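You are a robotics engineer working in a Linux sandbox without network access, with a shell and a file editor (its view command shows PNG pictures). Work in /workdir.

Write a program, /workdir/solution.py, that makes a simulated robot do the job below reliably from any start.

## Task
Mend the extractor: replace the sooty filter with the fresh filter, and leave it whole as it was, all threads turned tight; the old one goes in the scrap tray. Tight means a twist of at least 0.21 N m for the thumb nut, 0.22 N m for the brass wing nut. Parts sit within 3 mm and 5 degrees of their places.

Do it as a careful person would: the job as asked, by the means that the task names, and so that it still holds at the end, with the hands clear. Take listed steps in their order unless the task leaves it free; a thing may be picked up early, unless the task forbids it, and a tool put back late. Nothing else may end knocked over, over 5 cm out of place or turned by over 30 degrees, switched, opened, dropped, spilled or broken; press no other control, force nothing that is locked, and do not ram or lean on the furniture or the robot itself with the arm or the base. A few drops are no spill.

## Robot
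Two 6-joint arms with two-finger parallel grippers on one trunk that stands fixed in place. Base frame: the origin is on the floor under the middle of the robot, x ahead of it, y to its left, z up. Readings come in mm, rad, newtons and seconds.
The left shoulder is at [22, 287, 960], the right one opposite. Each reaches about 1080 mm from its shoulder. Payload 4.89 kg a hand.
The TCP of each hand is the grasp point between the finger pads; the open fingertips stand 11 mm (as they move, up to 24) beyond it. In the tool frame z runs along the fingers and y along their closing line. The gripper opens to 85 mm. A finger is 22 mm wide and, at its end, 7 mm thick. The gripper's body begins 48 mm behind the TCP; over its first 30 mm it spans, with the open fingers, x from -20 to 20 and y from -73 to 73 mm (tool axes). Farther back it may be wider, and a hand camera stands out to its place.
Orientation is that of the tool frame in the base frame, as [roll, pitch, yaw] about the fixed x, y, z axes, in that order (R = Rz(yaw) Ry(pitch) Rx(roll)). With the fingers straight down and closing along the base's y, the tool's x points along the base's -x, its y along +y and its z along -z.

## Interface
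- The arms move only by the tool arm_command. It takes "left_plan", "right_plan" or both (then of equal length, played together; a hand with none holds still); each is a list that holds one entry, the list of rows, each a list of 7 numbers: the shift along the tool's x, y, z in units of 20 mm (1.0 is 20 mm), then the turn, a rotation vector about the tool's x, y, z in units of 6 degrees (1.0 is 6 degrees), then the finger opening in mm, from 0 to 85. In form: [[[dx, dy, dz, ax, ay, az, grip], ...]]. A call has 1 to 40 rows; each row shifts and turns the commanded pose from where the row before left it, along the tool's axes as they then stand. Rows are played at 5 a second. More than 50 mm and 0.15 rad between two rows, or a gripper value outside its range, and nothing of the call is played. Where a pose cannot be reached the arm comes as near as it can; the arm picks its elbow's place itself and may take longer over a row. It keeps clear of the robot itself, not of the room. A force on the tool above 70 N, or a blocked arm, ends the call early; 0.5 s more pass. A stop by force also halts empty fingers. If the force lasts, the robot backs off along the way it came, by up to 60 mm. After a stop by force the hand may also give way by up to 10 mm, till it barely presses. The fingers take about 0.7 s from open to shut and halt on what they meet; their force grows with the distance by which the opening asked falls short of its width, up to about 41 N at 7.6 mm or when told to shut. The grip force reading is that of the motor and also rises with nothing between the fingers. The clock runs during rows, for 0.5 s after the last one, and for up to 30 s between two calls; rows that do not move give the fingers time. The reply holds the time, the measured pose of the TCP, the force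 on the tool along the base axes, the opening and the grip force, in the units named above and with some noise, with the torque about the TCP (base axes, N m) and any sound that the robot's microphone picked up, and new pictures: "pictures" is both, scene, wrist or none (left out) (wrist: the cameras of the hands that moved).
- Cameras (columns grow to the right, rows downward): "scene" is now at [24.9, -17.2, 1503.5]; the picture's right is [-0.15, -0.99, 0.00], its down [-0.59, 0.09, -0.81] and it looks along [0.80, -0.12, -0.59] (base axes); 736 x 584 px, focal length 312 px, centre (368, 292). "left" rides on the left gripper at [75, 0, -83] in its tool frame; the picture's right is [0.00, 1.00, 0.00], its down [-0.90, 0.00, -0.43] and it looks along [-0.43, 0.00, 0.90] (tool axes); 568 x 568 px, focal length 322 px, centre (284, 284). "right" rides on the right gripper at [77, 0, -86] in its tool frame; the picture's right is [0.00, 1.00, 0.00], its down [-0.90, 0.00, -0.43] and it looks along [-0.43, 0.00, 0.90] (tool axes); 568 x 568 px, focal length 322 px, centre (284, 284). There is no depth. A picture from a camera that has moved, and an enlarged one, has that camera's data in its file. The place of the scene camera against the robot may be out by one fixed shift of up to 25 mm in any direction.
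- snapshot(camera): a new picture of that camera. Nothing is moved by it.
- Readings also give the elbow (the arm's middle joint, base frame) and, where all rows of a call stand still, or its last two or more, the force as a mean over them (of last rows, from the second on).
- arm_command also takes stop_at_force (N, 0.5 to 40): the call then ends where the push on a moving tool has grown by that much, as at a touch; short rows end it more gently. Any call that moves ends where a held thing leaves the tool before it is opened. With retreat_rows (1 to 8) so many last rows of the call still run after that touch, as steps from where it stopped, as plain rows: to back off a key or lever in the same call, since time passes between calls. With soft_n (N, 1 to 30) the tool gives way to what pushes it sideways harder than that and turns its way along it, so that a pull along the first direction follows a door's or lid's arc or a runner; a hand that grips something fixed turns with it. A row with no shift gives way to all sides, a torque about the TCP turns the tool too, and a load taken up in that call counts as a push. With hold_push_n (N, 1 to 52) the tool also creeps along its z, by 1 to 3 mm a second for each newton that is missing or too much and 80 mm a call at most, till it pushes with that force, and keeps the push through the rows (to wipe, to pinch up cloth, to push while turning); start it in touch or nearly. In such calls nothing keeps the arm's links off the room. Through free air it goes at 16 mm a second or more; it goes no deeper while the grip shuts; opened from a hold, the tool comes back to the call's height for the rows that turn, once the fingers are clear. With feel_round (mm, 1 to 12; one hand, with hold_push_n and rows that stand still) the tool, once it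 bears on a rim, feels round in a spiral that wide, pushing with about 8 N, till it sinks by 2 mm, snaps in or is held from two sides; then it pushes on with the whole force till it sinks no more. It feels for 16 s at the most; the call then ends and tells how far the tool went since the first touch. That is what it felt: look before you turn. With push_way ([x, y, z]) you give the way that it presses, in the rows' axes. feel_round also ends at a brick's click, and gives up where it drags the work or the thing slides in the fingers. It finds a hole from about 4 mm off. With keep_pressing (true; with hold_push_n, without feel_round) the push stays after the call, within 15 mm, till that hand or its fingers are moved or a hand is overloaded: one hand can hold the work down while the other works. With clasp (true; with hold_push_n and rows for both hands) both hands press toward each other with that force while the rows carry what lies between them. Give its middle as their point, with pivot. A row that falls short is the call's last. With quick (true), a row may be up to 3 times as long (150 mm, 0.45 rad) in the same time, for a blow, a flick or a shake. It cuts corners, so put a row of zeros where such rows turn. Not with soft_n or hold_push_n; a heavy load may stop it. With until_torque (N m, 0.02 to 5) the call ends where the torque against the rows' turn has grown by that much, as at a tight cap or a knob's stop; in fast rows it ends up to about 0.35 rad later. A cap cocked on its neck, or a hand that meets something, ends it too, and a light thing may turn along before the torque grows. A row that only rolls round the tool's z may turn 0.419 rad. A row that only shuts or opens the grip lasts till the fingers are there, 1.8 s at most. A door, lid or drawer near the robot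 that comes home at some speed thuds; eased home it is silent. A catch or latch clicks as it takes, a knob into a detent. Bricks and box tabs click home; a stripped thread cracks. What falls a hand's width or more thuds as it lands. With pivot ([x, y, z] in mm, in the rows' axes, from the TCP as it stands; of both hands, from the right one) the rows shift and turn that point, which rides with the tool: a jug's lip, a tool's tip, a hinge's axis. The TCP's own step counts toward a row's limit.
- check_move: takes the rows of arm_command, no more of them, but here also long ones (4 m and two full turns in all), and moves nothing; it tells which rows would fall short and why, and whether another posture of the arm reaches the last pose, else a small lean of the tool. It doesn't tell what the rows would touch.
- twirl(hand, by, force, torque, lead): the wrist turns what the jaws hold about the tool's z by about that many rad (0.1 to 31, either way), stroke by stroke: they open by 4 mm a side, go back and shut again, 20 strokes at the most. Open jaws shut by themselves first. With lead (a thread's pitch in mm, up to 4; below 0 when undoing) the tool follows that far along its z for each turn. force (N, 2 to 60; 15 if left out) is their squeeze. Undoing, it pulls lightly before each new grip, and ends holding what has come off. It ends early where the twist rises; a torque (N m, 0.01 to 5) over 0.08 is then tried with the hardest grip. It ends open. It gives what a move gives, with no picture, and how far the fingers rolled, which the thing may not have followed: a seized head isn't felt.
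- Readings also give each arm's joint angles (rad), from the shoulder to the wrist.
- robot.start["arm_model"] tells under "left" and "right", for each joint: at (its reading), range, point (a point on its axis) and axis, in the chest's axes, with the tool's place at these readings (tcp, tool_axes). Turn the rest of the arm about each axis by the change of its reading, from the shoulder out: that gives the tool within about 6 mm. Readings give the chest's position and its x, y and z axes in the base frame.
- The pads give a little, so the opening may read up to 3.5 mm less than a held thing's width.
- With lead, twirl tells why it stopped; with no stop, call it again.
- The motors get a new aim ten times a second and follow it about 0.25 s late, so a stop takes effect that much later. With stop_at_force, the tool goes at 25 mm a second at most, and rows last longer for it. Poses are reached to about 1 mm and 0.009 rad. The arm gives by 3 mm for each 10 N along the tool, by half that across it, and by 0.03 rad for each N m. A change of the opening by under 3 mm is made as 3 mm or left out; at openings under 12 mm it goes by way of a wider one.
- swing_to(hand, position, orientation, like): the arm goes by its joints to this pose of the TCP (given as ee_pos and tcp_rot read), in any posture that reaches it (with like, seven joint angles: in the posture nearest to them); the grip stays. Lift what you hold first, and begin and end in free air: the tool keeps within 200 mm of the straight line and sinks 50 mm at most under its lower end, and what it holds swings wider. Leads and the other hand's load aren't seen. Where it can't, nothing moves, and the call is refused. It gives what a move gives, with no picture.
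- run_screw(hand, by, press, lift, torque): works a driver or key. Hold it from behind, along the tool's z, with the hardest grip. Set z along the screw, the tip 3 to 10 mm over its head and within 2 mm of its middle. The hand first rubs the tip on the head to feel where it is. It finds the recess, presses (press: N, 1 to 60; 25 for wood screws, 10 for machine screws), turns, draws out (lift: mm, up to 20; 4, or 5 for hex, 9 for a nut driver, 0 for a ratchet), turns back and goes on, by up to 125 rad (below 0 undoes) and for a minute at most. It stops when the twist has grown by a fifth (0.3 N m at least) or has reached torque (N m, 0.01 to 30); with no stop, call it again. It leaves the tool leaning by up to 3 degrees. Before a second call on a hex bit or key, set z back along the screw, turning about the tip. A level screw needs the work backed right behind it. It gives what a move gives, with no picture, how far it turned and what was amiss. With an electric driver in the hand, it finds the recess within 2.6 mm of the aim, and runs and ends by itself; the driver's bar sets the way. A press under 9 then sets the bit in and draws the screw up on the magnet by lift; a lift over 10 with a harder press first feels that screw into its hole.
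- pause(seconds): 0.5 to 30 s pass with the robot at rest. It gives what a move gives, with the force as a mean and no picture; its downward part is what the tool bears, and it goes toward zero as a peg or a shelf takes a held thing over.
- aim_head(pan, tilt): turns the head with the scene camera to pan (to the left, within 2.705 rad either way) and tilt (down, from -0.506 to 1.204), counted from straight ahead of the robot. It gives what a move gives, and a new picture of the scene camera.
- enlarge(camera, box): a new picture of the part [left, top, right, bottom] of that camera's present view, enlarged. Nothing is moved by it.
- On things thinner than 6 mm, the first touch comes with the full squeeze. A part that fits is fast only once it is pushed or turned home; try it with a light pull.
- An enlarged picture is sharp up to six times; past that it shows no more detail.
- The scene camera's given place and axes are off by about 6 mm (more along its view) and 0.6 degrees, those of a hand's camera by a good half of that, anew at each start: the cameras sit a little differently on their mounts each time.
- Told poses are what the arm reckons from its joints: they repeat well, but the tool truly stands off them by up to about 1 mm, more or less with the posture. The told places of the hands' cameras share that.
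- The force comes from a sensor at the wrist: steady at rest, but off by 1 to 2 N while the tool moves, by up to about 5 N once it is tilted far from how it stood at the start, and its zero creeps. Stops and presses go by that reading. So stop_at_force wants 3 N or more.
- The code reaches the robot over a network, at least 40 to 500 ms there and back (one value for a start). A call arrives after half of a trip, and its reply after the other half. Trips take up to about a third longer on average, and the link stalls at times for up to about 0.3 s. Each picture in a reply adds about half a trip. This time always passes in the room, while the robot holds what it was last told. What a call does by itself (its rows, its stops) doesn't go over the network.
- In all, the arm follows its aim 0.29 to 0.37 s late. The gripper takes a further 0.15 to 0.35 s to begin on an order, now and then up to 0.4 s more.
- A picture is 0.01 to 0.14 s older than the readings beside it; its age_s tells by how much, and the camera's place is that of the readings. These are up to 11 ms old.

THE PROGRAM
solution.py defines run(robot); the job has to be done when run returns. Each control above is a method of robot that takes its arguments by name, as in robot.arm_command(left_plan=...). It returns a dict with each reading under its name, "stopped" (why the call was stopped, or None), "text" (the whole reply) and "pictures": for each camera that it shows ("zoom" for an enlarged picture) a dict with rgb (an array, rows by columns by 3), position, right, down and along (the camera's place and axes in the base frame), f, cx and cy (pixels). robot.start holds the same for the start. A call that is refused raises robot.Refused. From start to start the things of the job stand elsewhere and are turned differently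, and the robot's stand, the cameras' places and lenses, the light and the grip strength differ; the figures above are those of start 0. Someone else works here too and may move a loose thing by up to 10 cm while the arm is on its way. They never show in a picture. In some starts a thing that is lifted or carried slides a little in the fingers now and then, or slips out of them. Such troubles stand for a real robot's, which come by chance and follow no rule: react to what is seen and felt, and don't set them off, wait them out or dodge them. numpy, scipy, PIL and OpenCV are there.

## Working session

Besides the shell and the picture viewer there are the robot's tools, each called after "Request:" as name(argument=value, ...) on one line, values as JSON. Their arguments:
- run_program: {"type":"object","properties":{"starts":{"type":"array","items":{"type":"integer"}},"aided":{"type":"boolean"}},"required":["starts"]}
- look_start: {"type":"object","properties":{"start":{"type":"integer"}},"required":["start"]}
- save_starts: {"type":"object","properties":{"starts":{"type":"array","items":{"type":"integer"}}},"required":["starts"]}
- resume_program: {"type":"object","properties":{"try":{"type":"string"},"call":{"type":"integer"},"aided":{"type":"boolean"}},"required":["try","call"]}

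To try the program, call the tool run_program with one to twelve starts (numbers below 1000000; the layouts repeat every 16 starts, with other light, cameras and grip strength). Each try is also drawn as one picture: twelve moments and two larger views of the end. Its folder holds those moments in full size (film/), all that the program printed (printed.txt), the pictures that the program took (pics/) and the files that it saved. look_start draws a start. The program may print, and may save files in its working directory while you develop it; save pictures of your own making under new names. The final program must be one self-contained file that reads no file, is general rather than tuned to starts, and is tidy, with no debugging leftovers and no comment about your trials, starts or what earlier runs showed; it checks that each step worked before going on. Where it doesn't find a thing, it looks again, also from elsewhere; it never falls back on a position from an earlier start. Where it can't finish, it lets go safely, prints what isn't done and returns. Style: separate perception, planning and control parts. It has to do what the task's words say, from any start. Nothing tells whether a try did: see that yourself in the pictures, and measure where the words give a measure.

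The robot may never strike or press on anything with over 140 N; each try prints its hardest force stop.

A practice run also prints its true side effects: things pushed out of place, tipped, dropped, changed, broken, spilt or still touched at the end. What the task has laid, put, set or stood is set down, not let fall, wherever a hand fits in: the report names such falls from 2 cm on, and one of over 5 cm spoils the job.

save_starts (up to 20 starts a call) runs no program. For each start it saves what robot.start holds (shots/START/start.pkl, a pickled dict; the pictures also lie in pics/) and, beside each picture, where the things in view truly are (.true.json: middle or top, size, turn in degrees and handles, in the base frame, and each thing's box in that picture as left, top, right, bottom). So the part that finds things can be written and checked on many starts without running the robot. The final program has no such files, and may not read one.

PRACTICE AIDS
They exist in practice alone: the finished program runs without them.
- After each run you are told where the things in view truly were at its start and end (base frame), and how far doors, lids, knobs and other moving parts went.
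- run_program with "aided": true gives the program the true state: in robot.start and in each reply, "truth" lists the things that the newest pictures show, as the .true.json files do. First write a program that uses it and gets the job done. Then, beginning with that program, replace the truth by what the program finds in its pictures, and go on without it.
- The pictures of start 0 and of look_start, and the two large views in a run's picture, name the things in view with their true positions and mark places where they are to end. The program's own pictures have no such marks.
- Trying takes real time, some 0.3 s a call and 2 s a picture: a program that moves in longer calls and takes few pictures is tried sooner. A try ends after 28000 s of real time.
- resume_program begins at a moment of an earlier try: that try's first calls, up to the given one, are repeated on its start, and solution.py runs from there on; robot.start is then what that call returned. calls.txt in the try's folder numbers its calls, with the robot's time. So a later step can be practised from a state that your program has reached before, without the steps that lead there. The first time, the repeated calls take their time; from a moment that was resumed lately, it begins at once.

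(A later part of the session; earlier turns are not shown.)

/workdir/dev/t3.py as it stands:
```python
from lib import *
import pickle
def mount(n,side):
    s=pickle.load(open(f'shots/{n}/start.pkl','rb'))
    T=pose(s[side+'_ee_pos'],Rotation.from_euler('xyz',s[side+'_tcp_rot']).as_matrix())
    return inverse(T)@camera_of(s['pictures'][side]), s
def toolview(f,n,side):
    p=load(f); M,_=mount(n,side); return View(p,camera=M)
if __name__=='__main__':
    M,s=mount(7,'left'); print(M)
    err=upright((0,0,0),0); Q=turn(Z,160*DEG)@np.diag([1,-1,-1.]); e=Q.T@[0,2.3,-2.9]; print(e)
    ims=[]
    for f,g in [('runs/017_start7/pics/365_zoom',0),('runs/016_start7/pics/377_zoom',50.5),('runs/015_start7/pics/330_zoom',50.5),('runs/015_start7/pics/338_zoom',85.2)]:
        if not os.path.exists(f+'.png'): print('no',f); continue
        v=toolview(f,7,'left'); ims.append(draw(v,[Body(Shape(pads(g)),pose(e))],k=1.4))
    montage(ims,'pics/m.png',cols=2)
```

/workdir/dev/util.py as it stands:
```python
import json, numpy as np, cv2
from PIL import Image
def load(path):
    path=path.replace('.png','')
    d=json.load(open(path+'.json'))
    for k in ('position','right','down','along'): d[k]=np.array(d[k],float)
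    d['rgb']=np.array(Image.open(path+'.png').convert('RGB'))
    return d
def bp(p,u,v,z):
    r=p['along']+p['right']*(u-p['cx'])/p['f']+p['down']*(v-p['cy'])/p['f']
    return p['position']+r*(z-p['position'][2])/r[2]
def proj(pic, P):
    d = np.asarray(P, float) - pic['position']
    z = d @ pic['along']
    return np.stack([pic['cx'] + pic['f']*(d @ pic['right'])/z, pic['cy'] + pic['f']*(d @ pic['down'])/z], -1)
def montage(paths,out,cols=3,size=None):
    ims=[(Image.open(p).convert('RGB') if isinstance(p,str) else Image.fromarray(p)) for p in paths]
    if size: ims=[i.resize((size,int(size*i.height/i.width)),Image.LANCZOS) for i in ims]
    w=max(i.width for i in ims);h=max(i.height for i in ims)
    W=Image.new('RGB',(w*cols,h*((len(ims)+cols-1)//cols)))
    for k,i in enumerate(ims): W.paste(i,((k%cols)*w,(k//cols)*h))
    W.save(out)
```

```bash
cd /workdir; cat src/p2_perception.py; cat dev/lib.py; cat dev/t4.py
```

```text
# =============================================================================
# Perception
# =============================================================================

class View:
    """A picture with its camera, and the hand that may hide things in it."""

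    def __init__(self, picture, camera=None, hand=None):
        self.rgb = np.asarray(picture['rgb'])
        self.camera = camera_of(picture) if camera is None else camera
        self.focal, self.centre = picture['f'], np.array([picture['cx'], picture['cy']], float)
        self.extent = np.array(self.rgb.shape[1::-1])
        self.hand = hand

    @property
    def eye(self):
        return self.camera[:3, 3]

    def project(self, points):
        """Pixel coordinates, and the size of a pixel at each point."""
        local = apply(inverse(self.camera), points)
        depth = np.maximum(local[..., 2:], 1.0)
        return self.centre + self.focal * local[..., :2] / depth, depth[..., 0] / self.focal

    def shows(self, pixels, border=3):
        return np.all((pixels > border) & (pixels < self.extent - border), -1)

    def at_height(self, pixel, height):
        ray = self.camera[:3, :3] @ np.append((np.asarray(pixel) - self.centre) / self.focal, 1)
        return self.eye + ray * (height - self.eye[2]) / ray[2]

    @cached_property
    def tones(self):
        return cv2.GaussianBlur(np.log(self.rgb.astype(np.float32) + 15), (0, 0), 1.0)

    @cached_property
    def colours(self):
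        """For each colour name, how much each pixel is of that colour (0 to 1)."""
        red, green, blue = cv2.split(np.log(cv2.GaussianBlur(self.rgb.astype(np.float32), (0, 0), 1.2) + 4))
        warmth = red - blue
        woody = (warmth > 0.1) & (warmth < 0.55) & (green > np.log(100)) & (red > green)
        wood_warmth, wood_tone = (np.median(warmth[woody]), np.median(green[woody])) if woody.any() else (0.25, 5.2)

        def above(value, level, width):
            return np.clip((value - level) / width + 0.5, 0, 1)

        found = {'teal': above(green - red, 0.18, 0.12),
                 'red': above(red - green, 0.5, 0.2) * above(blue - green, -0.45, 0.2),
                 'brass': above(green - blue, 0.45, 0.2),
                 'dark': above(wood_tone - green, 0.6, 0.3)}
        plain = (1 - found['teal']) * (1 - found['red']) * (1 - found['brass'])
        found['grey'] = plain * above(wood_warmth - warmth, 0.12, 0.08) * above(green, wood_tone - 1.2, 0.3)
        found['wood'] = plain * (1 - found['dark']) * above(warmth, wood_warmth - 0.12, 0.08)
        found['dark'] = plain * found['dark']
        return found

    def colour_at(self, name, points):
        pixels, _ = self.project(points)
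        return pick(self.colours[name], pixels)

    def edge_maps(self, shrink):
        """Edge strength (0 to 1) for eight directions of the normal, in a shrunk picture."""
        size = np.maximum((self.extent / shrink).astype(int), 8)
        small = cv2.resize(self.tones, tuple(size), interpolation=cv2.INTER_AREA)
        gx, gy = (cv2.Sobel(small, cv2.CV_32F, *order) / 8 for order in ((1, 0), (0, 1)))
        slopes = [np.abs(gx * np.cos(a) + gy * np.sin(a)).max(2) for a in np.arange(8) * np.pi / 8]
        across = [np.maximum(slopes[k] - slopes[(k + 4) % 8], 0) for k in range(8)]
        return np.array([cv2.GaussianBlur(s / (s + 0.04), (0, 0), 0.8) for s in across]), size / self.extent


def camera_of(picture):
    left, _, right = np.linalg.svd(np.column_stack([picture[key] for key in ('right', 'down', 'along')]))
    return pose(picture['position'], left @ right)


def pick(image, pixels, *layer):
    """The image's values at pixels; 0 outside it."""
    columns, rows = np.moveaxis(np.floor(pixels).astype(int), -1, 0)
    height, width = image.shape[-2:]
    inside = (columns >= 0) & (columns < width) & (rows >= 0) & (rows < height)
    return inside * image[(*layer, rows.clip(0, height - 1), columns.clip(0, width - 1))]


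SIGHT_STEPS = 0.6 * 1.2 ** np.arange(34)


def outline(body, view, others=()):
    """The contour points of a body that the view can show, and their tangents, in the body's frame."""
    eye = apply(inverse(body.pose), view.eye)
    spacing = np.clip(body.shape.size / 14, 1.2, 4.0)
    points, tangents = map(np.vstack, zip(*(c for solid in body.shape.solids for c in solid.contours(eye, spacing))))
    rays = (eye - points) / np.linalg.norm(eye - points, axis=1)[:, None]
    keep = view.shows(view.project(apply(body.pose, points))[0]) & (np.abs(np.sum(rays * tangents, 1)) < 0.95)
    points, tangents, rays = points[keep], tangents[keep], rays[keep]
    steps = np.minimum(SIGHT_STEPS, np.linalg.norm(eye - body.shape.middle) - 45)
    sight = points[:, None] + rays[:, None] * steps[:, None]
    seen = body.shape.distance(sight).min(1, initial=1) > -0.1
    for other in [*others, *([view.hand] if view.hand else [])]:
        seen[seen] = other.distance(apply(body.pose, sight[seen, 4:])).min(1, initial=1) > -0.1
    return points[seen], tangents[seen]


def picture_normals(view, points, tangents):
    pixels, grain = view.project(points)
    way = view.project(points + 0.1 * tangents)[0] - pixels
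    return pixels, np.c_[-way[:, 1], way[:, 0]] / np.hypot(*way.T)[:, None], grain


def nearest_edges(view, pixels, normals, reach):
    """For each contour pixel the offset along its normal of the likeliest edge, and that edge's strength."""
    offsets = np.arange(-int(reach.max()) - 3, int(reach.max()) + 4)
    profile = 0
    for aside in (-2, 0, 2):
        spots = pixels[:, None] - 0.5 + offsets[:, None] * normals[:, None] + aside * (normals[:, ::-1] * (-1, 1))[:, None]
        profile = profile + cv2.remap(view.tones, spots.astype(np.float32), None, cv2.INTER_LINEAR,
                                      borderMode=cv2.BORDER_REPLICATE) / 3
    slope = np.linalg.norm(profile[:, 2:] - profile[:, :-2], axis=2) / 2
    before, here, after = slope[:, :-2], slope[:, 1:-1], slope[:, 2:]
    spot = offsets[2:-2] + 0.5 * (after - before) / np.maximum(2 * here - before - after, 1e-6)
    strength = np.where((here >= before) & (here > after), here ** 2 / (here ** 2 + 0.025 ** 2), 0)
    best = np.argmax(strength * np.exp(-2 * np.minimum((spot / reach[:, None]) ** 2, 50)), 1)[:, None]
    return np.take_along_axis(spot, best, 1)[:, 0], np.take_along_axis(strength, best, 1)[:, 0]


@dataclass
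class Sighting:
    pose: np.ndarray
    support: float


def fit(body, views, doubt, others=(), reach=2.5, start=None):
    """Move a body until its contours lie on the pictures' edges.

    `doubt` is the uncertainty of the body's given pose: three shifts and three
    turns about its middle, along its own axes. `reach` is the first search width.
    """
    doubt, middle = np.asarray(doubt, float), body.shape.middle
    T = body.pose if start is None else start
    support = 0.0
    for round_ in range(9):
        if round_ % 4 == 0:
            outlines = [outline(Body(body.shape, T), view, others) for view in views]
        rows, misses, weights, hits = [], [], [], []
        for view, (points, tangents) in zip(views, outlines):
            if len(points) < 8:
                continue
            world = apply(T, points)
            pixels, normals, grain = picture_normals(view, world, tangents @ T[:3, :3].T)
            noise = np.hypot(0.15, 0.5 * grain)
            width = np.maximum(reach * 0.65 ** round_, 3 * noise)
            offset, strength = nearest_edges(view, pixels, normals, width / grain)
            miss = offset * grain
            across = np.column_stack([np.sum((view.project(world + 0.1 * axis)[0] - pixels) * normals, 1)
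                                      for axis in T[:3, :3].T]) * grain[:, None] / 0.1
            agreement = strength * np.maximum(1 - (miss / width) ** 2, 0) ** 2
            rows.append(np.c_[across, np.cross(points - middle, across)])
            misses.append(miss)
            weights.append(agreement / noise ** 2 * min(1, 30 / len(points)))
            hits.append(agreement)
        if not rows:
            return Sighting(T, 0.0)
        J, miss, weight = np.vstack(rows) * doubt, np.concatenate(misses), np.concatenate(weights)
        away = inverse(body.pose) @ T
        drift = np.r_[apply(away, middle) - middle, Rotation.from_matrix(away[:3, :3]).as_rotvec()]
        step = doubt * np.linalg.solve(J.T @ (J * weight[:, None]) + np.eye(6),
                                       J.T @ (weight * miss) - drift / np.where(doubt > 0, doubt, np.inf))
        T = T @ pose(middle + step[:3], turn(step[3:], 1)) @ pose(-middle)
        support = np.concatenate(hits).mean()
    return Sighting(T, support)


def disc(radius, spacing):
    ticks = np.arange(-int(radius / spacing), int(radius / spacing) + 1) * spacing
    xs, ys = np.meshgrid(ticks, ticks)
    inside = np.hypot(xs, ys) <= radius
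    return np.c_[xs[inside], ys[inside], 0 * xs[inside]]


def peaks(scores, places, apart, count):
    """Indices of the best scores whose places lie apart."""
    scores, found = scores.copy(), []
    while len(found) < count and scores.max() > -np.inf:
        found.append(int(np.argmax(scores)))
        scores[np.linalg.norm(places - places[found[-1]], axis=1) < apart] = -np.inf
    return found


def colour_spots(body, view, radius, count=4):
    """Poses within a radius at which the view has the body's colour, and less of it all round."""
    shifts = disc(radius, max(body.shape.size / 8, radius / 60))
    core = apply(body.pose, body.shape.core)
    ring = Frustum(0, 1, 1, at=body.middle[:2]).ring(1.6 * body.shape.size, body.middle[2], body.shape.size / 2)[0]
    inside, around = (view.colour_at(body.shape.colour, points + shifts[:, None]).mean(1) for points in (core, ring))
    best = peaks(inside - 0.5 * around, shifts, body.shape.size * 0.7, count)
    return [shifted(body.pose, shifts[k]) for k in best if inside[k] > 0.4]


def search(body, view, radius, yaws, doubt, others=()):
    """The best sighting of a body within a radius of its given pose, turned by one of the yaws."""
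    spacing = max(radius / 10, 0.5)
    shifts = disc(radius, spacing)
    maps, scale = view.edge_maps(max(1.0, spacing / view.project(body.middle)[1] / 1.5))
    scores, poses = [], []
    for yaw in yaws:
        T = pose(body.middle, turn(Z, yaw)) @ pose(-body.middle) @ body.pose
        points, tangents = outline(Body(body.shape, T), view, others)
        if len(points) < 8:
            continue
        world = apply(T, points)
        _, normals, _ = picture_normals(view, world, tangents @ T[:3, :3].T)
        layer = np.round(np.arctan2(normals[:, 1], normals[:, 0]) / (np.pi / 8)).astype(int) % 8
        score = pick(maps, view.project(world + shifts[:, None])[0] * scale, layer).mean(1)
        for k in peaks(score, shifts, 3 * spacing, 2):
            scores.append(score[k])
            poses.append(shifted(T, shifts[k]))
    starts = [poses[k] for k in np.argsort(scores)[::-1][:3]]
    found = [fit(Body(body.shape, T), [view], doubt, others, max(2.0, 2 * spacing)) for T in starts]
    return max(found, key=lambda sighting: sighting.support, default=Sighting(body.pose, 0.0))
import sys, json, glob, os
sys.path.insert(0,'/workdir/dev')
for _f in sorted(glob.glob('/workdir/src/p*.py')): exec(compile(open(_f).read(),_f,'exec'))
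from util import load, montage
np.set_printoptions(precision=2,suppress=True,linewidth=200)
def draw(view, bodies, others=(), img=None, col=(0,255,0), k=1):
    img=cv2.resize(view.rgb,None,fx=k,fy=k,interpolation=cv2.INTER_CUBIC) if img is None else img
    for b in bodies:
        P,_=outline(b,view,others)
        for u,v in view.project(apply(b.pose,P))[0]*k: cv2.circle(img,(int((u-.5)*16),int((v-.5)*16)),14,col,-1,cv2.LINE_AA,4)
    return img
def desc(T): return '%s yaw %.1f tilt %.1f'%(T[:3,3].round(2),yaw_of(T)/DEG,tilt_of(T)/DEG)
from lib import *
from t3 import *
from t2 import scan
def vis(x,c=None):
    y0,y1,y2,L,w,r=x; tip=10
    half=[(w,tip-L),(w,tip-r),(w-0.18*r,tip-0.43*r),(w-r,tip)]
    poly=half+[(-a,b) for a,b in half[::-1]]
    F=pose(axes=turn(X,np.pi/2))
    return Shape([Prism(poly,*sorted((s*a,s*b)),F) for s in(-1,1) for a,b in((y0,y1),(y1,y2))])
links=Body(Shape(hand_shape(85).solids[2:8]),np.eye(4))
cases=[]
for f in ['runs/015_start7/pics/338_zoom','runs/017_start7/pics/373_zoom']:
    v=toolview(f,7,'left'); v.hand=links; cases.append((v,pose((0.8,1.9,2.9)),0))
for n,side,e in[(2,'left',(0.3,-2.5,3.4)),(13,'right',(.9,-.2,.1)),(10,'right',(2.5,1.6,-.3)),(15,'left',(1.5,0,-4.2))]:
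    M,s=mount(n,side); cases.append((View(s['pictures'][side],M,links),pose(e),0))
x,ps=scan(vis,[42.6,43.8,49.0,37,11,5],cases,[3,3,3,0,0,0],steps=(.4,.2,.1))
montage([draw(v,[Body(vis(x),P)],k=1.4) for (v,_,_),P in zip(cases,ps)][:1]+[draw(v,[Body(vis(x),P)],k=2.8)[600:1100,400:1195] for (v,_,_),P in zip(cases,ps)][3:4],'pics/m.png',cols=2)
E_=[]
for n in range(16):
    for side in('left','right'):
        M,s=mount(n,side); v=View(s['pictures'][side],M,links)
        best=max((search(Body(vis(x),pose((0,0,d))),v,7,[0],[2,2,2,0,0,0]) for d in (-4,0,4)),key=lambda s:s.support)
        E_.append(best.pose[:3,3]); print(n,side,best.pose[:3,3],round(best.support,2),end=' | ' if side=='left' else '\n')
print(np.mean(E_,0),np.std(E_,0))
```

```bash
cd /workdir; cat dev/base.py; cat dev/kin.py; cat dev/feas.py
```

```text
import numpy as np, cv2, pickle
from scipy.spatial.transform import Rotation as Rot
np.set_printoptions(precision=3,suppress=True,linewidth=200)
rad=np.radians
def Rz(a): c,s=np.cos(a),np.sin(a); return np.array([[c,-s,0],[s,c,0],[0,0,1.]])
def Ry(a): c,s=np.cos(a),np.sin(a); return np.array([[c,0,s],[0,1,0],[-s,0,c]])
def ori(head, lean=0.): return Rz(head) @ np.diag([1.,-1,-1]) @ Ry(-lean)
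def tip(g): return 11+np.sqrt(57.4**2-(g/2-5.5)**2)-43.9

class Arm:
    def __init__(s, robot, side):
        s.r, s.side = robot, side
        s.last = robot.start
        s.sync()
        s.g = round(min(85,robot.start[side+'_grip_width']))
    def meas(s):
        return np.array(s.last[s.side+'_ee_pos'], float), Rot.from_euler('xyz', s.last[s.side+'_tcp_rot']).as_matrix()
    def sync(s):
        s.p, s.R = s.meas()
    def F(s): return np.array(s.last[s.side+'_wrist_force'])
    def T(s): return np.array(s.last[s.side+'_torque'])
    def w(s): return s.last[s.side+'_grip_width']
    def path(s, poses, **kw):
        rows=[]; p,R=s.p,s.R
        for q,Q,g in poses:
            d=np.round(R.T@(q-p),1); rows.append([float(x) for x in [*(d/20), *(np.degrees(Rot.from_matrix(R.T@Q).as_rotvec())/6), g]]); p,R=p+R@d,Q
        for i in range(0, len(rows), 40):
            k=dict(kw)
            if i+40<len(rows): k.pop('pictures',None)
            s.last = s.r.arm_command(**{s.side+'_plan': [rows[i:i+40]]}, **k)
            s.g=g
            if s.last['stopped']:
                print('STOP', s.last['stopped']); s.sync(); return s.last
            if 'short' in s.last['text']:
                print('SHORT', s.last['text'].split('head pan')[1]); s.sync(); return s.last
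        s.p,s.R=np.array(p,float),R.copy()
        return s.last
    def line(s,p,R,g,step,astep,p0=None,R0=None):
        p0=s.p if p0 is None else p0; R0=s.R if R0 is None else R0
        d=p-p0; rv=Rot.from_matrix(R0.T @ R).as_rotvec()
        n = max(1, int(np.ceil(np.linalg.norm(d)/step)), int(np.ceil(np.linalg.norm(rv)/astep)))
        return [(p0+d*k/n, R0@Rot.from_rotvec(rv*k/n).as_matrix(), g) for k in range(1,n+1)]
    def go(s, p=None, R=None, g=None, step=40, astep=0.14, hold=0, **kw):
        p = s.p if p is None else np.array(p, float)
        R = s.R if R is None else R
        g = s.g if g is None else g
        return s.path(s.line(p,R,g,step,astep)+[(p,R,g)]*hold, **kw)
    def fine(s,p,R,g=None,n=1,**kw):
        s.go(p,R,g,hold=1,**kw)
        for i in range(n):
            s.sync(); s.go(p,R,g,hold=1)
    def show(s, tag=''):
        l = s.last; k = s.side
        p,R=s.meas()
        snd=[x for x in l['text'].split('\n') if 'sound' in x or 'hear' in x]
        print(tag, 't', l['clock'], 'p', p, 'e', (p-s.p).round(1), np.degrees(Rot.from_matrix(R@s.R.T).as_rotvec()).round(1), 'F', l[k+'_wrist_force'], 'T', l[k+'_torque'], 'w', l[k+'_grip_width'], 'gf', l[k+'_grip_force'], *snd)

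def proj(pic, P):
    d = np.asarray(P, float) - pic['position']
    z = d @ pic['along']
    return np.stack([pic['cx'] + pic['f']*(d @ pic['right'])/z, pic['cy'] + pic['f']*(d @ pic['down'])/z], -1)

def campic(robot, arm, _c={}):
    p,R=arm.meas()
    if arm.side not in _c:
        pic=robot.snapshot(camera=arm.side)['pictures'][arm.side]
        _c[arm.side]=dict(pic,position=R.T@(pic['position']-p),**{k:R.T@pic[k] for k in('right','down','along')})
    c=_c[arm.side]
    return dict(c,position=p+R@c['position'],**{k:R@c[k] for k in('right','down','along')})

def zoom(robot, cam, pic, P, half):
    u, v = proj(pic, P)
    h = pic['f']*half/((np.asarray(P)-pic['position']) @ pic['along'])
    H, W = pic['rgb'].shape[:2]
    box = [int(max(0,u-h)), int(max(0,v-h)), int(min(W,u+h)), int(min(H,v+h))]
    return robot.enlarge(camera=cam, box=box)

def truth(rep, name):
    t = rep['truth']
    t = t['things'] if isinstance(t, dict) else t
    return [o for o in t if o['name'] == name]
def near(rep,name,p):
    return min(truth(rep,name),key=lambda o:np.linalg.norm(np.array(o['centre'][:2])-p[:2]),default=None)
import numpy as np
from scipy.spatial.transform import Rotation as Rot
def Rz(a): c,s=np.cos(a),np.sin(a); return np.array([[c,-s,0],[s,c,0],[0,0,1.]])
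def Ry(a): c,s=np.cos(a),np.sin(a); return np.array([[c,0,s],[0,1,0],[-s,0,c]])
def ori(head, lean=0.):
    """head: direction of the camera side; lean>0 leans the body to the camera side"""
    return Rz(head) @ np.diag([1.,-1,-1]) @ Ry(-lean)
def wrap(a): return (a+np.pi)%(2*np.pi)-np.pi
def ik(side,p,R):
    s=1 if side=='left' else -1
    base=np.array([60,420.*s,960]); z=R[:,2]
    w=p-242*z-base
    r=np.hypot(w[0],w[1])
    if r<140: return None
    th=np.arctan2(w[1],w[0])+np.arcsin(134*s/r)
    n=np.array([-np.sin(th),np.cos(th),0]); e=np.array([np.cos(th),np.sin(th),0])
    u=np.cross(z,n); u/=np.linalg.norm(u)
    a=w-100*u; x,h=a@e,a[2]
    c=(x*x+h*h-425**2-392**2)/(2*425*392)
    if abs(c)>1: return None
    q3=np.arccos(c); q1=np.arctan2(x,h)-np.arctan2(392*np.sin(q3),425+392*c)
    pitch=np.arctan2(u[2],u@e)
    q4=q1+q3-np.pi/2+pitch+np.pi/2-0
    q5=np.arccos(-s*(n@z))
    q6=s*np.arctan2(np.cross(-u,R[:,0])@(-z),-u@R[:,0])
    return np.array([-s*th,q1,0,q3,q4,q5,q6])
def boxpts(c,h,R=np.eye(3),d=4):
    ax=[np.linspace(-k,k,max(2,int(2*k/d)+1)) for k in h]
    P=np.stack(np.meshgrid(*ax),-1).reshape(-1,3)
    P=P[(np.abs(P)>=np.array(h)-1e-6).any(1)]
    return P@R.T+c
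def hand(g):
    yj=g/2+7.7; zj=-77.5+np.sqrt(57.4**2-(yj-13.2)**2); tip=zj+44.6
    a=np.arctan2(yj-13.2,zj+77.5); d=np.arctan2(37,43.9)-a
    ky=30.6+31.5*np.cos(d)+4.1*np.sin(d); kz=-80+31.5*np.sin(d)-4.1*np.cos(d)
    P=[]
    for s in(-1,1):
        P.append(boxpts([0,s*(g/2+3.5),tip-18.75],[11,3.5,18.75]))
        for k in np.linspace(0,1,10):
            P.append(boxpts([0,s*(ky*k+(1-k)*(yj+18)),kz*k+(1-k)*(zj-5)],[13.5,6.5,6.5],d=6))
            P.append(boxpts([0,s*(13.2*k+(1-k)*yj),-77.5*k+(1-k)*(zj)],[19.5,6,6],d=6))
    A=np.linspace(0,2*np.pi,48)
    for zz in np.arange(-200,-89,6): P.append(np.c_[38.5*np.cos(A),38.5*np.sin(A),0*A+zz])
    P.append(boxpts([0,0,-75],[30,30,15]))
    P.append(boxpts([-42,0,-94],[11,16,19]))
    P.append(boxpts([78,0,-90],[15,15,15],np.array([[0,1,0],[-.9,0,-.43],[-.43,0,.9]]).T))
    return np.vstack(P),tip
def cowl_clear(P,c):
    r=np.hypot(P[:,0]-c[0],P[:,1]-c[1]); z=P[:,2]
    d=np.maximum(r-np.interp(z,[1100,1117],[42,25.5]),z-1148)
    return d.min()
if __name__=='__main__':
    np.set_printoptions(precision=3,suppress=True)
    for side,p,r,q in [('left',[519.5,200.2,1250.0],[3.14,-0.503,-2.358],[0.007,0.185,0.0,1.073,0.888,1.222,0.724]),('right',[606.7,12.7,1231.6],[-3.142,-0.004,-2.36],[0.476,0.555,0.0,0.614,1.166,1.571,-0.305]),('left',[512.1,31.1,1050.4],[-2.993,-0.623,-2.485],[0.248,0.276,0.0,1.541,1.525,0.995,0.866])]:
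        print(ik(side,np.array(p),Rot.from_euler('xyz',r).as_matrix()),q)
    print(ori(0,0.3))
import sys; sys.path.insert(0,'dev')
from kin import *
H=np.vstack([hand(17)[0],hand(46)[0]])
def pose(n,az,lean,zlow):
    """az: direction in which the body leans; lean<0: camera on the upper side"""
    t=abs(lean); R=ori(az if lean>0 else az+np.pi,lean)
    s0=min(11*np.cos(t),3/np.tan(t))
    corner=np.array([n[0]+s0*np.cos(az),n[1]+s0*np.sin(az),zlow])
    return corner-R@[11*np.sign(lean),0,24.4],R
def wrist_low(side,p,R):
    s=1 if side=='left' else -1
    base=np.array([60,420.*s,960]); z=R[:,2]; w=p-242*z-base
    th=np.arctan2(w[1],w[0])+np.arcsin(134*s/np.hypot(w[0],w[1]))
    n=np.array([-np.sin(th),np.cos(th),0]); u=np.cross(z,n); u/=np.linalg.norm(u)
    return (w-100*u)[2]+960-60
degs=np.arange(-130,131,2)
clear={}
for lean in [-70,-65,-60,-55,-50,-45,-40,-30,12,14,16,20,25,30]:
    cl=[]
    for d in degs:
        p,R=pose([83,0],np.radians(d),np.radians(lean),983)
        P=H@R.T+p
        cl.append(cowl_clear(P,[0,0]))
    clear[lean]=np.array(cl)
    ok=degs[clear[lean]>3]
    print(lean, 'at0',cl[65].__round__(1),'ok',ok.min(),ok.max(),'low',np.sort(P[:,2])[[0,200]].round())
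for x,y in [(698,-38),(698,33),(627,33),(769,33),(769,104),(663,-2),(627,-38),(733,68)]:
  for nm,out,side in [('B',-45,'right')]:
    n=np.array([x,y])+83*np.array([np.cos(np.radians(out)),np.sin(np.radians(out))])
    s=''
    for lean in clear:
        ok=[];lows=[]
        for d,c in zip(degs,clear[lean]):
            good=c>3
            p,R=pose(n,np.radians(d+out),np.radians(lean),983+10)
            lows.append(wrist_low(side,p,R)-10)
            if good:
                q=ik(side,p,R); good=q is not None and q[3]>0.2 and abs(q[6])<3.0
            ok.append(good)
        best=run=0;e=0
        for i,o in enumerate(ok):
            run=run+1 if o else 0
            if run>best: best,e=run,i
        if best and (best<40 or lean>0 or lean==-30): s+=f' {lean}:{best*2-2}[{degs[e-best+1]},{min(lows[e-best+1:e+1]):.0f}]'
    print(x,y,s)
```

```bash
cd /workdir; cat dev/e9.py; echo ------; cat dev/e14.py; echo -----; cat dev/e17.py; echo ----; cat dev/t3.py dev/t2.py dev/util.py
```

```text
def run(robot):
    L, R = Arm(robot,'left'), Arm(robot,'right'); R.g=0
    a=np.array([1,-1,0])/2**.5; b=np.array([1,1,0])/2**.5
    c=np.array([770.,100.3,0])
    # park B
    Q=ori(rad(110),rad(-55))
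    R.go(R.p+[0,0,40]); R.go([640,-150,1080],Q); R.go([600,-120,950],Q); R.go([600,-120,905],step=3,stop_at_force=4); R.show('parked')
    R.go(g=50); zoom(robot,'right',campic(robot,R),R.p+R.R[:,2]*15,30); R.go(R.p+[0,0,150]); R.go([400,-350,1250],ori(np.pi))
    n=np.array([712.,160.,0]); out=rad(134); lean=rad(16)
    def pose(phi,dz=0):
        Q=ori(out+rad(phi),lean)
        return n+[0,0,993+dz]-Q[:,2]*16, Q
    def arc(a,b,g,dz=0,dz2=None,st=8):
        dz2=dz if dz2 is None else dz2
        k=int(np.ceil(abs(b-a)/st))
        return [(*pose(a+(b-a)*i/k,dz+(dz2-dz)*i/k),g) for i in range(1,k+1)]
    p,Q=pose(0); L.go(p-Q[:,2]*200,Q,g=46); L.go(p-Q[:,2]*30,Q)
    L.go(p,Q,step=4,stop_at_force=5); L.go(g=0); L.path(arc(0,50,0)); dz=0.2
    for i in range(24):
        L.path([(*pose(50,dz),46)]+arc(50,-40,46,dz,st=23)+[(*pose(-40,dz),46),(*pose(-40,dz),0)]+arc(-40,50,0,dz,dz+(2 if i==23 else 0.4),st=18),quick=True)
        dz+=0.375
        if i%6==5: L.show(i)
    L.go(L.p+[0,0,25],step=2,stop_at_force=8); L.show('up')
    L.go(L.p+[-30,0,30]); L.go([560,100,1050]); L.go([560,100,945]); L.go([560,100,915],step=3,stop_at_force=4); L.show('parked')
    L.go(g=50); zoom(robot,'left',campic(robot,L),L.p+L.R[:,2]*15,30); L.go(L.p+[0,0,300],g=85)
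    Q=ori(rad(160),rad(30)); p=c+[0,0,1137]-Q[:,2]*6
    L.go(p-Q[:,2]*70,Q,pictures='both'); print(L.last['truth'])
    L.go(p,Q,step=5,stop_at_force=5); L.show('neck'); L.go(g=0,hold=2,pictures='wrist'); L.show('gripped')
    L.go(L.p+[0,0,25],step=3,hold=3,pictures='wrist'); L.show('lifted'); L.go(L.p+[0,0,110],step=15,hold=3,pictures='both'); L.show('high'); print(L.last['truth'])
    zoom(robot,'scene',L.last['pictures']['scene'],c+[0,0,1060],120)
    L.go([450,40,L.p[2]]); L.go([450,40,1080]); L.go([450,40,1050],step=3,stop_at_force=5); L.show('cowl down'); L.go(g=85); L.go(L.p+[0,0,150])
    L.go([c[0],c[1],1160],ori(rad(160)),pictures='both'); L.show(); 
    zoom(robot,'left',L.last['pictures']['left'],c+[0,0,1080],45)
    zoom(robot,'scene',L.last['pictures']['scene'],c+[0,0,1030],90)
    print(L.last['truth'])
------
def run(robot):
    L = Arm(robot,'left'); L.g=0
    Z=np.array([0,0,1.]); Q=ori(rad(160)); c=np.array([770.4,100.0,0])
    L.go(L.p+20*Z,step=4); L.go(L.p,Q)
    def tr(*n):
        print([(o['name'],o['centre'],o['yaw'],o['tilt']) for o in robot.snapshot(camera='left')['truth'] if o['name'] in n])
    for k,d in enumerate([(2.5,0),(-2,2),(0,-3)]):
        p=c+Q[:,0]*d[0]+Q[:,1]*d[1]
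        L.sync(); L.go(c+1140*Z,Q,step=5); L.go(p+1125*Z,Q,hold=1); q=L.meas()[0]; F0=L.F(); t=L.last['clock']
        L.last=robot.arm_command(left_plan=[[[0,0,0,0,0,0,0]]*2],hold_push_n=6,feel_round=4); q2=L.meas()[0]
        print(d,round(L.last['clock']-t,1),(Q.T@(q2-c))[:2].round(1),q2[2],(Q.T@(L.F()-F0)).round(1),L.last['stopped'][28:80])
    L.sync(); L.go(g=45); tr('thumb nut')
    z=1112; h0,h1=250,70
    def arc(a0,a1,g,z0,z1,st):
        k=int(np.ceil(abs(a1-a0)/st))
        return [(c+Z*(z0+(z1-z0)*i/k),ori(rad(a0+(a1-a0)*i/k)),g) for i in range(1,k+1)]
    cur=160
    for i in range(14):
        L.path([(L.p,L.R,45)]+arc(cur,h0,45,z,z,23)+[(c+z*Z,ori(rad(h0)),45),(c+z*Z,ori(rad(h0)),0)],quick=True)
        F0=L.F()
        r=L.path(arc(h0,h1,0,z,z-0.75,20 if i<8 else 6),until_torque=0.15,quick=i<8); z-=0.75; cur=h1
        print(i,L.last['clock'],F0,L.F(),L.T(),L.w())
        if r['stopped']: break
    h=np.degrees(np.arctan2(L.R[1,0],L.R[0,0])); print('head',h); L.show(); tr('thumb nut')
    for k in range(8):
        L.go(L.p,ori(rad(h-5*(k+1))),hold=2); print(k,L.T(),L.F(),L.w(),[x for x in L.last['text'].split('\n') if 'heard' in x])
    tr('thumb nut','filter lid','sooty filter','extractor housing'); L.go(g=50,hold=2); L.show()
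-----
def run(robot):
    import builtins; pr=builtins.print
    builtins.print=lambda *a,**k: None if a and isinstance(a[0],str) and a[0]=='STOP' else pr(*a,**k)
    R = Arm(robot,'right'); R.g=0
    Z=np.array([0,0,1.]); p0,Q=R.meas(); c=p0+[-1.1,-1.4,0]
    R.go(c-Z*15,Q,hold=1); R.go(c-Z*32,step=2,stop_at_force=4); R.show(); R.go(g=46)
    n=np.array([828.0,40.2,0]); out=-45; t=rad(55)
    lo,W=-24,58
    def pose(x,dz=0):
        az=rad(out+lo-x); Q=ori(az+np.pi,-t); s0=min(11*np.cos(t),3/np.tan(t))
        return np.array([n[0]+s0*np.cos(az),n[1]+s0*np.sin(az),983+dz])-Q@[-11,0,24.4],Q
    def arc(a,b,g,dz=0,dz2=None,st=8):
        dz2=dz if dz2 is None else dz2
        k=max(1,int(np.ceil(abs(b-a)/st)))
        return [(*pose(a+(b-a)*i/k,dz+(dz2-dz)*i/k),g) for i in range(1,k+1)]
    def look():
        r=zoom(robot,'right',campic(robot,R),n+[0,0,996],30); o=near(r,'brass wing nut',n); return (-o['yaw']+(out+lo+90))%180,o['centre'][2]-990.5,o['yaw']
    cur=0; tot=0
    beta,h,_=look()
    for i in range(45):
        b=(beta+18)%180-18
        if b<=15: x=0
        elif b<=35: x=b-15
        elif b<=112: x=0
        else: x=b-112
        dz=max(0,6-tot/360*1.5)
        R.path(arc(cur,x,46,dz)+[(*pose(x,dz),0)]); w0=R.w(); T0=R.T()[2]
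        r=R.path(arc(x,W,0,dz,dz-0.3,st=8 if tot<1600 else 4),until_torque=0.2); cur=W; w1=R.w(); F1=R.F();T1=R.T()[2]
        if r['stopped']: break
        R.path([(*pose(W,dz),46)])
        b2,h,yaw=look(); tot+=(b2-beta+30)%180-30
        if i%3==0 or i<4: print(i,'beta %.0f x %.0f alpha %.0f -> %.0f'%(b,x,b-x,(b2-W+18)%180-18),'w',w0,w1,T0,F1,T1,'h',h,yaw,'turns %.2f'%(tot/360))
        beta=b2
    x=(out+lo+180-np.degrees(np.arctan2(R.R[1,0],R.R[0,0])))%360; print('stop',i,tot/360,x,R.w(),T0,T1,look())
    for k in range(8):
        x+=4
        if x>W+3: break
        R.go(*pose(x),hold=2); print(x,R.T()[2],R.F(),R.w(),look())
    R.go(g=46,hold=2); print(R.T(),look())
----
from lib import *
import pickle
def mount(n,side):
    s=pickle.load(open(f'shots/{n}/start.pkl','rb'))
    T=pose(s[side+'_ee_pos'],Rotation.from_euler('xyz',s[side+'_tcp_rot']).as_matrix())
    return inverse(T)@camera_of(s['pictures'][side]), s
def toolview(f,n,side):
    p=load(f); M,_=mount(n,side); return View(p,camera=M)
if __name__=='__main__':
    M,s=mount(7,'left'); print(M)
    err=upright((0,0,0),0); Q=turn(Z,160*DEG)@np.diag([1,-1,-1.]); e=Q.T@[0,2.3,-2.9]; print(e)
    ims=[]
    for f,g in [('runs/017_start7/pics/365_zoom',0),('runs/016_start7/pics/377_zoom',50.5),('runs/015_start7/pics/330_zoom',50.5),('runs/015_start7/pics/338_zoom',85.2)]:
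        if not os.path.exists(f+'.png'): print('no',f); continue
        v=toolview(f,7,'left'); ims.append(draw(v,[Body(Shape(pads(g)),pose(e))],k=1.4))
    montage(ims,'pics/m.png',cols=2)
from lib import *
def scan(make,x0,cases,doubt,steps=(0.8,0.4,0.2,0.1),names=None):
    x=np.array(x0,float)
    poses=[search(Body(make(x,c),T),v,8,[0],doubt).pose for v,T,c in cases]
    def score(x): return np.mean([fit(Body(make(x,c),P),[v],doubt,reach=1.0).support for (v,T,c),P in zip(cases,poses)])
    best=score(x); print('start',best)
    for st in steps:
        for i in range(len(x)):
            for s in(1,-1):
                ok=False
                while True:
                    y=x.copy(); y[i]+=s*st; sc=score(y)
                    if sc>best+1e-3: x,best,ok=y,sc,True
                    else: break
                if ok: break
        poses=[fit(Body(make(x,c),P),[v],doubt,reach=1.0).pose for (v,T,c),P in zip(cases,poses)]
        print(st,x,round(best,3))
    for P in poses: print('  ',desc(P))
    return x,poses
if __name__=='__main__':
    def cowl(x,c=None):
        r,z1,z2,rn,top,L,e,k1,k2,m1,m2=x
        H=[(L,-e),(L,e),(k1,k2),(m1,m2),(-m1,m2),(-k1,k2)]
        return Shape([Frustum(4,z1,r),Frustum(z1,z2,r,rn),Frustum(z2,172,rn),Prism(H+[(-a,-b) for a,b in H],0,4)])
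    cases=[(View(load('runs/013_start7/pics/270_left')),upright((769.5,102.5,973.5),-46*DEG),0),(View(load('runs/023_start7/pics/294_zoom')),upright((777,106,988),-46*DEG),0),(View(load('runs/023_start7/pics/305_zoom')),upright((777,106,988),-46*DEG),0)]
    x,ps=scan(cowl,[43,124,141,25.5,172,98,8,88,18,22,53],cases,[10,10,10,0,0,.05],steps=(1,.5,.25))
    montage([draw(v,[Body(cowl(x),P)],k=1) for (v,_,_),P in zip(cases,ps)][:2],'pics/m.png',cols=2)
import json, numpy as np, cv2
from PIL import Image
def load(path):
    path=path.replace('.png','')
    d=json.load(open(path+'.json'))
    for k in ('position','right','down','along'): d[k]=np.array(d[k],float)
    d['rgb']=np.array(Image.open(path+'.png').convert('RGB'))
    return d
def bp(p,u,v,z):
    r=p['along']+p['right']*(u-p['cx'])/p['f']+p['down']*(v-p['cy'])/p['f']
    return p['position']+r*(z-p['position'][2])/r[2]
def proj(pic, P):
    d = np.asarray(P, float) - pic['position']
    z = d @ pic['along']
    return np.stack([pic['cx'] + pic['f']*(d @ pic['right'])/z, pic['cy'] + pic['f']*(d @ pic['down'])/z], -1)
def montage(paths,out,cols=3,size=None):
    ims=[(Image.open(p).convert('RGB') if isinstance(p,str) else Image.fromarray(p)) for p in paths]
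    if size: ims=[i.resize((size,int(size*i.height/i.width)),Image.LANCZOS) for i in ims]
    w=max(i.width for i in ims);h=max(i.height for i in ims)
    W=Image.new('RGB',(w*cols,h*((len(ims)+cols-1)//cols)))
    for k,i in enumerate(ims): W.paste(i,((k%cols)*w,(k//cols)*h))
    W.save(out)
```

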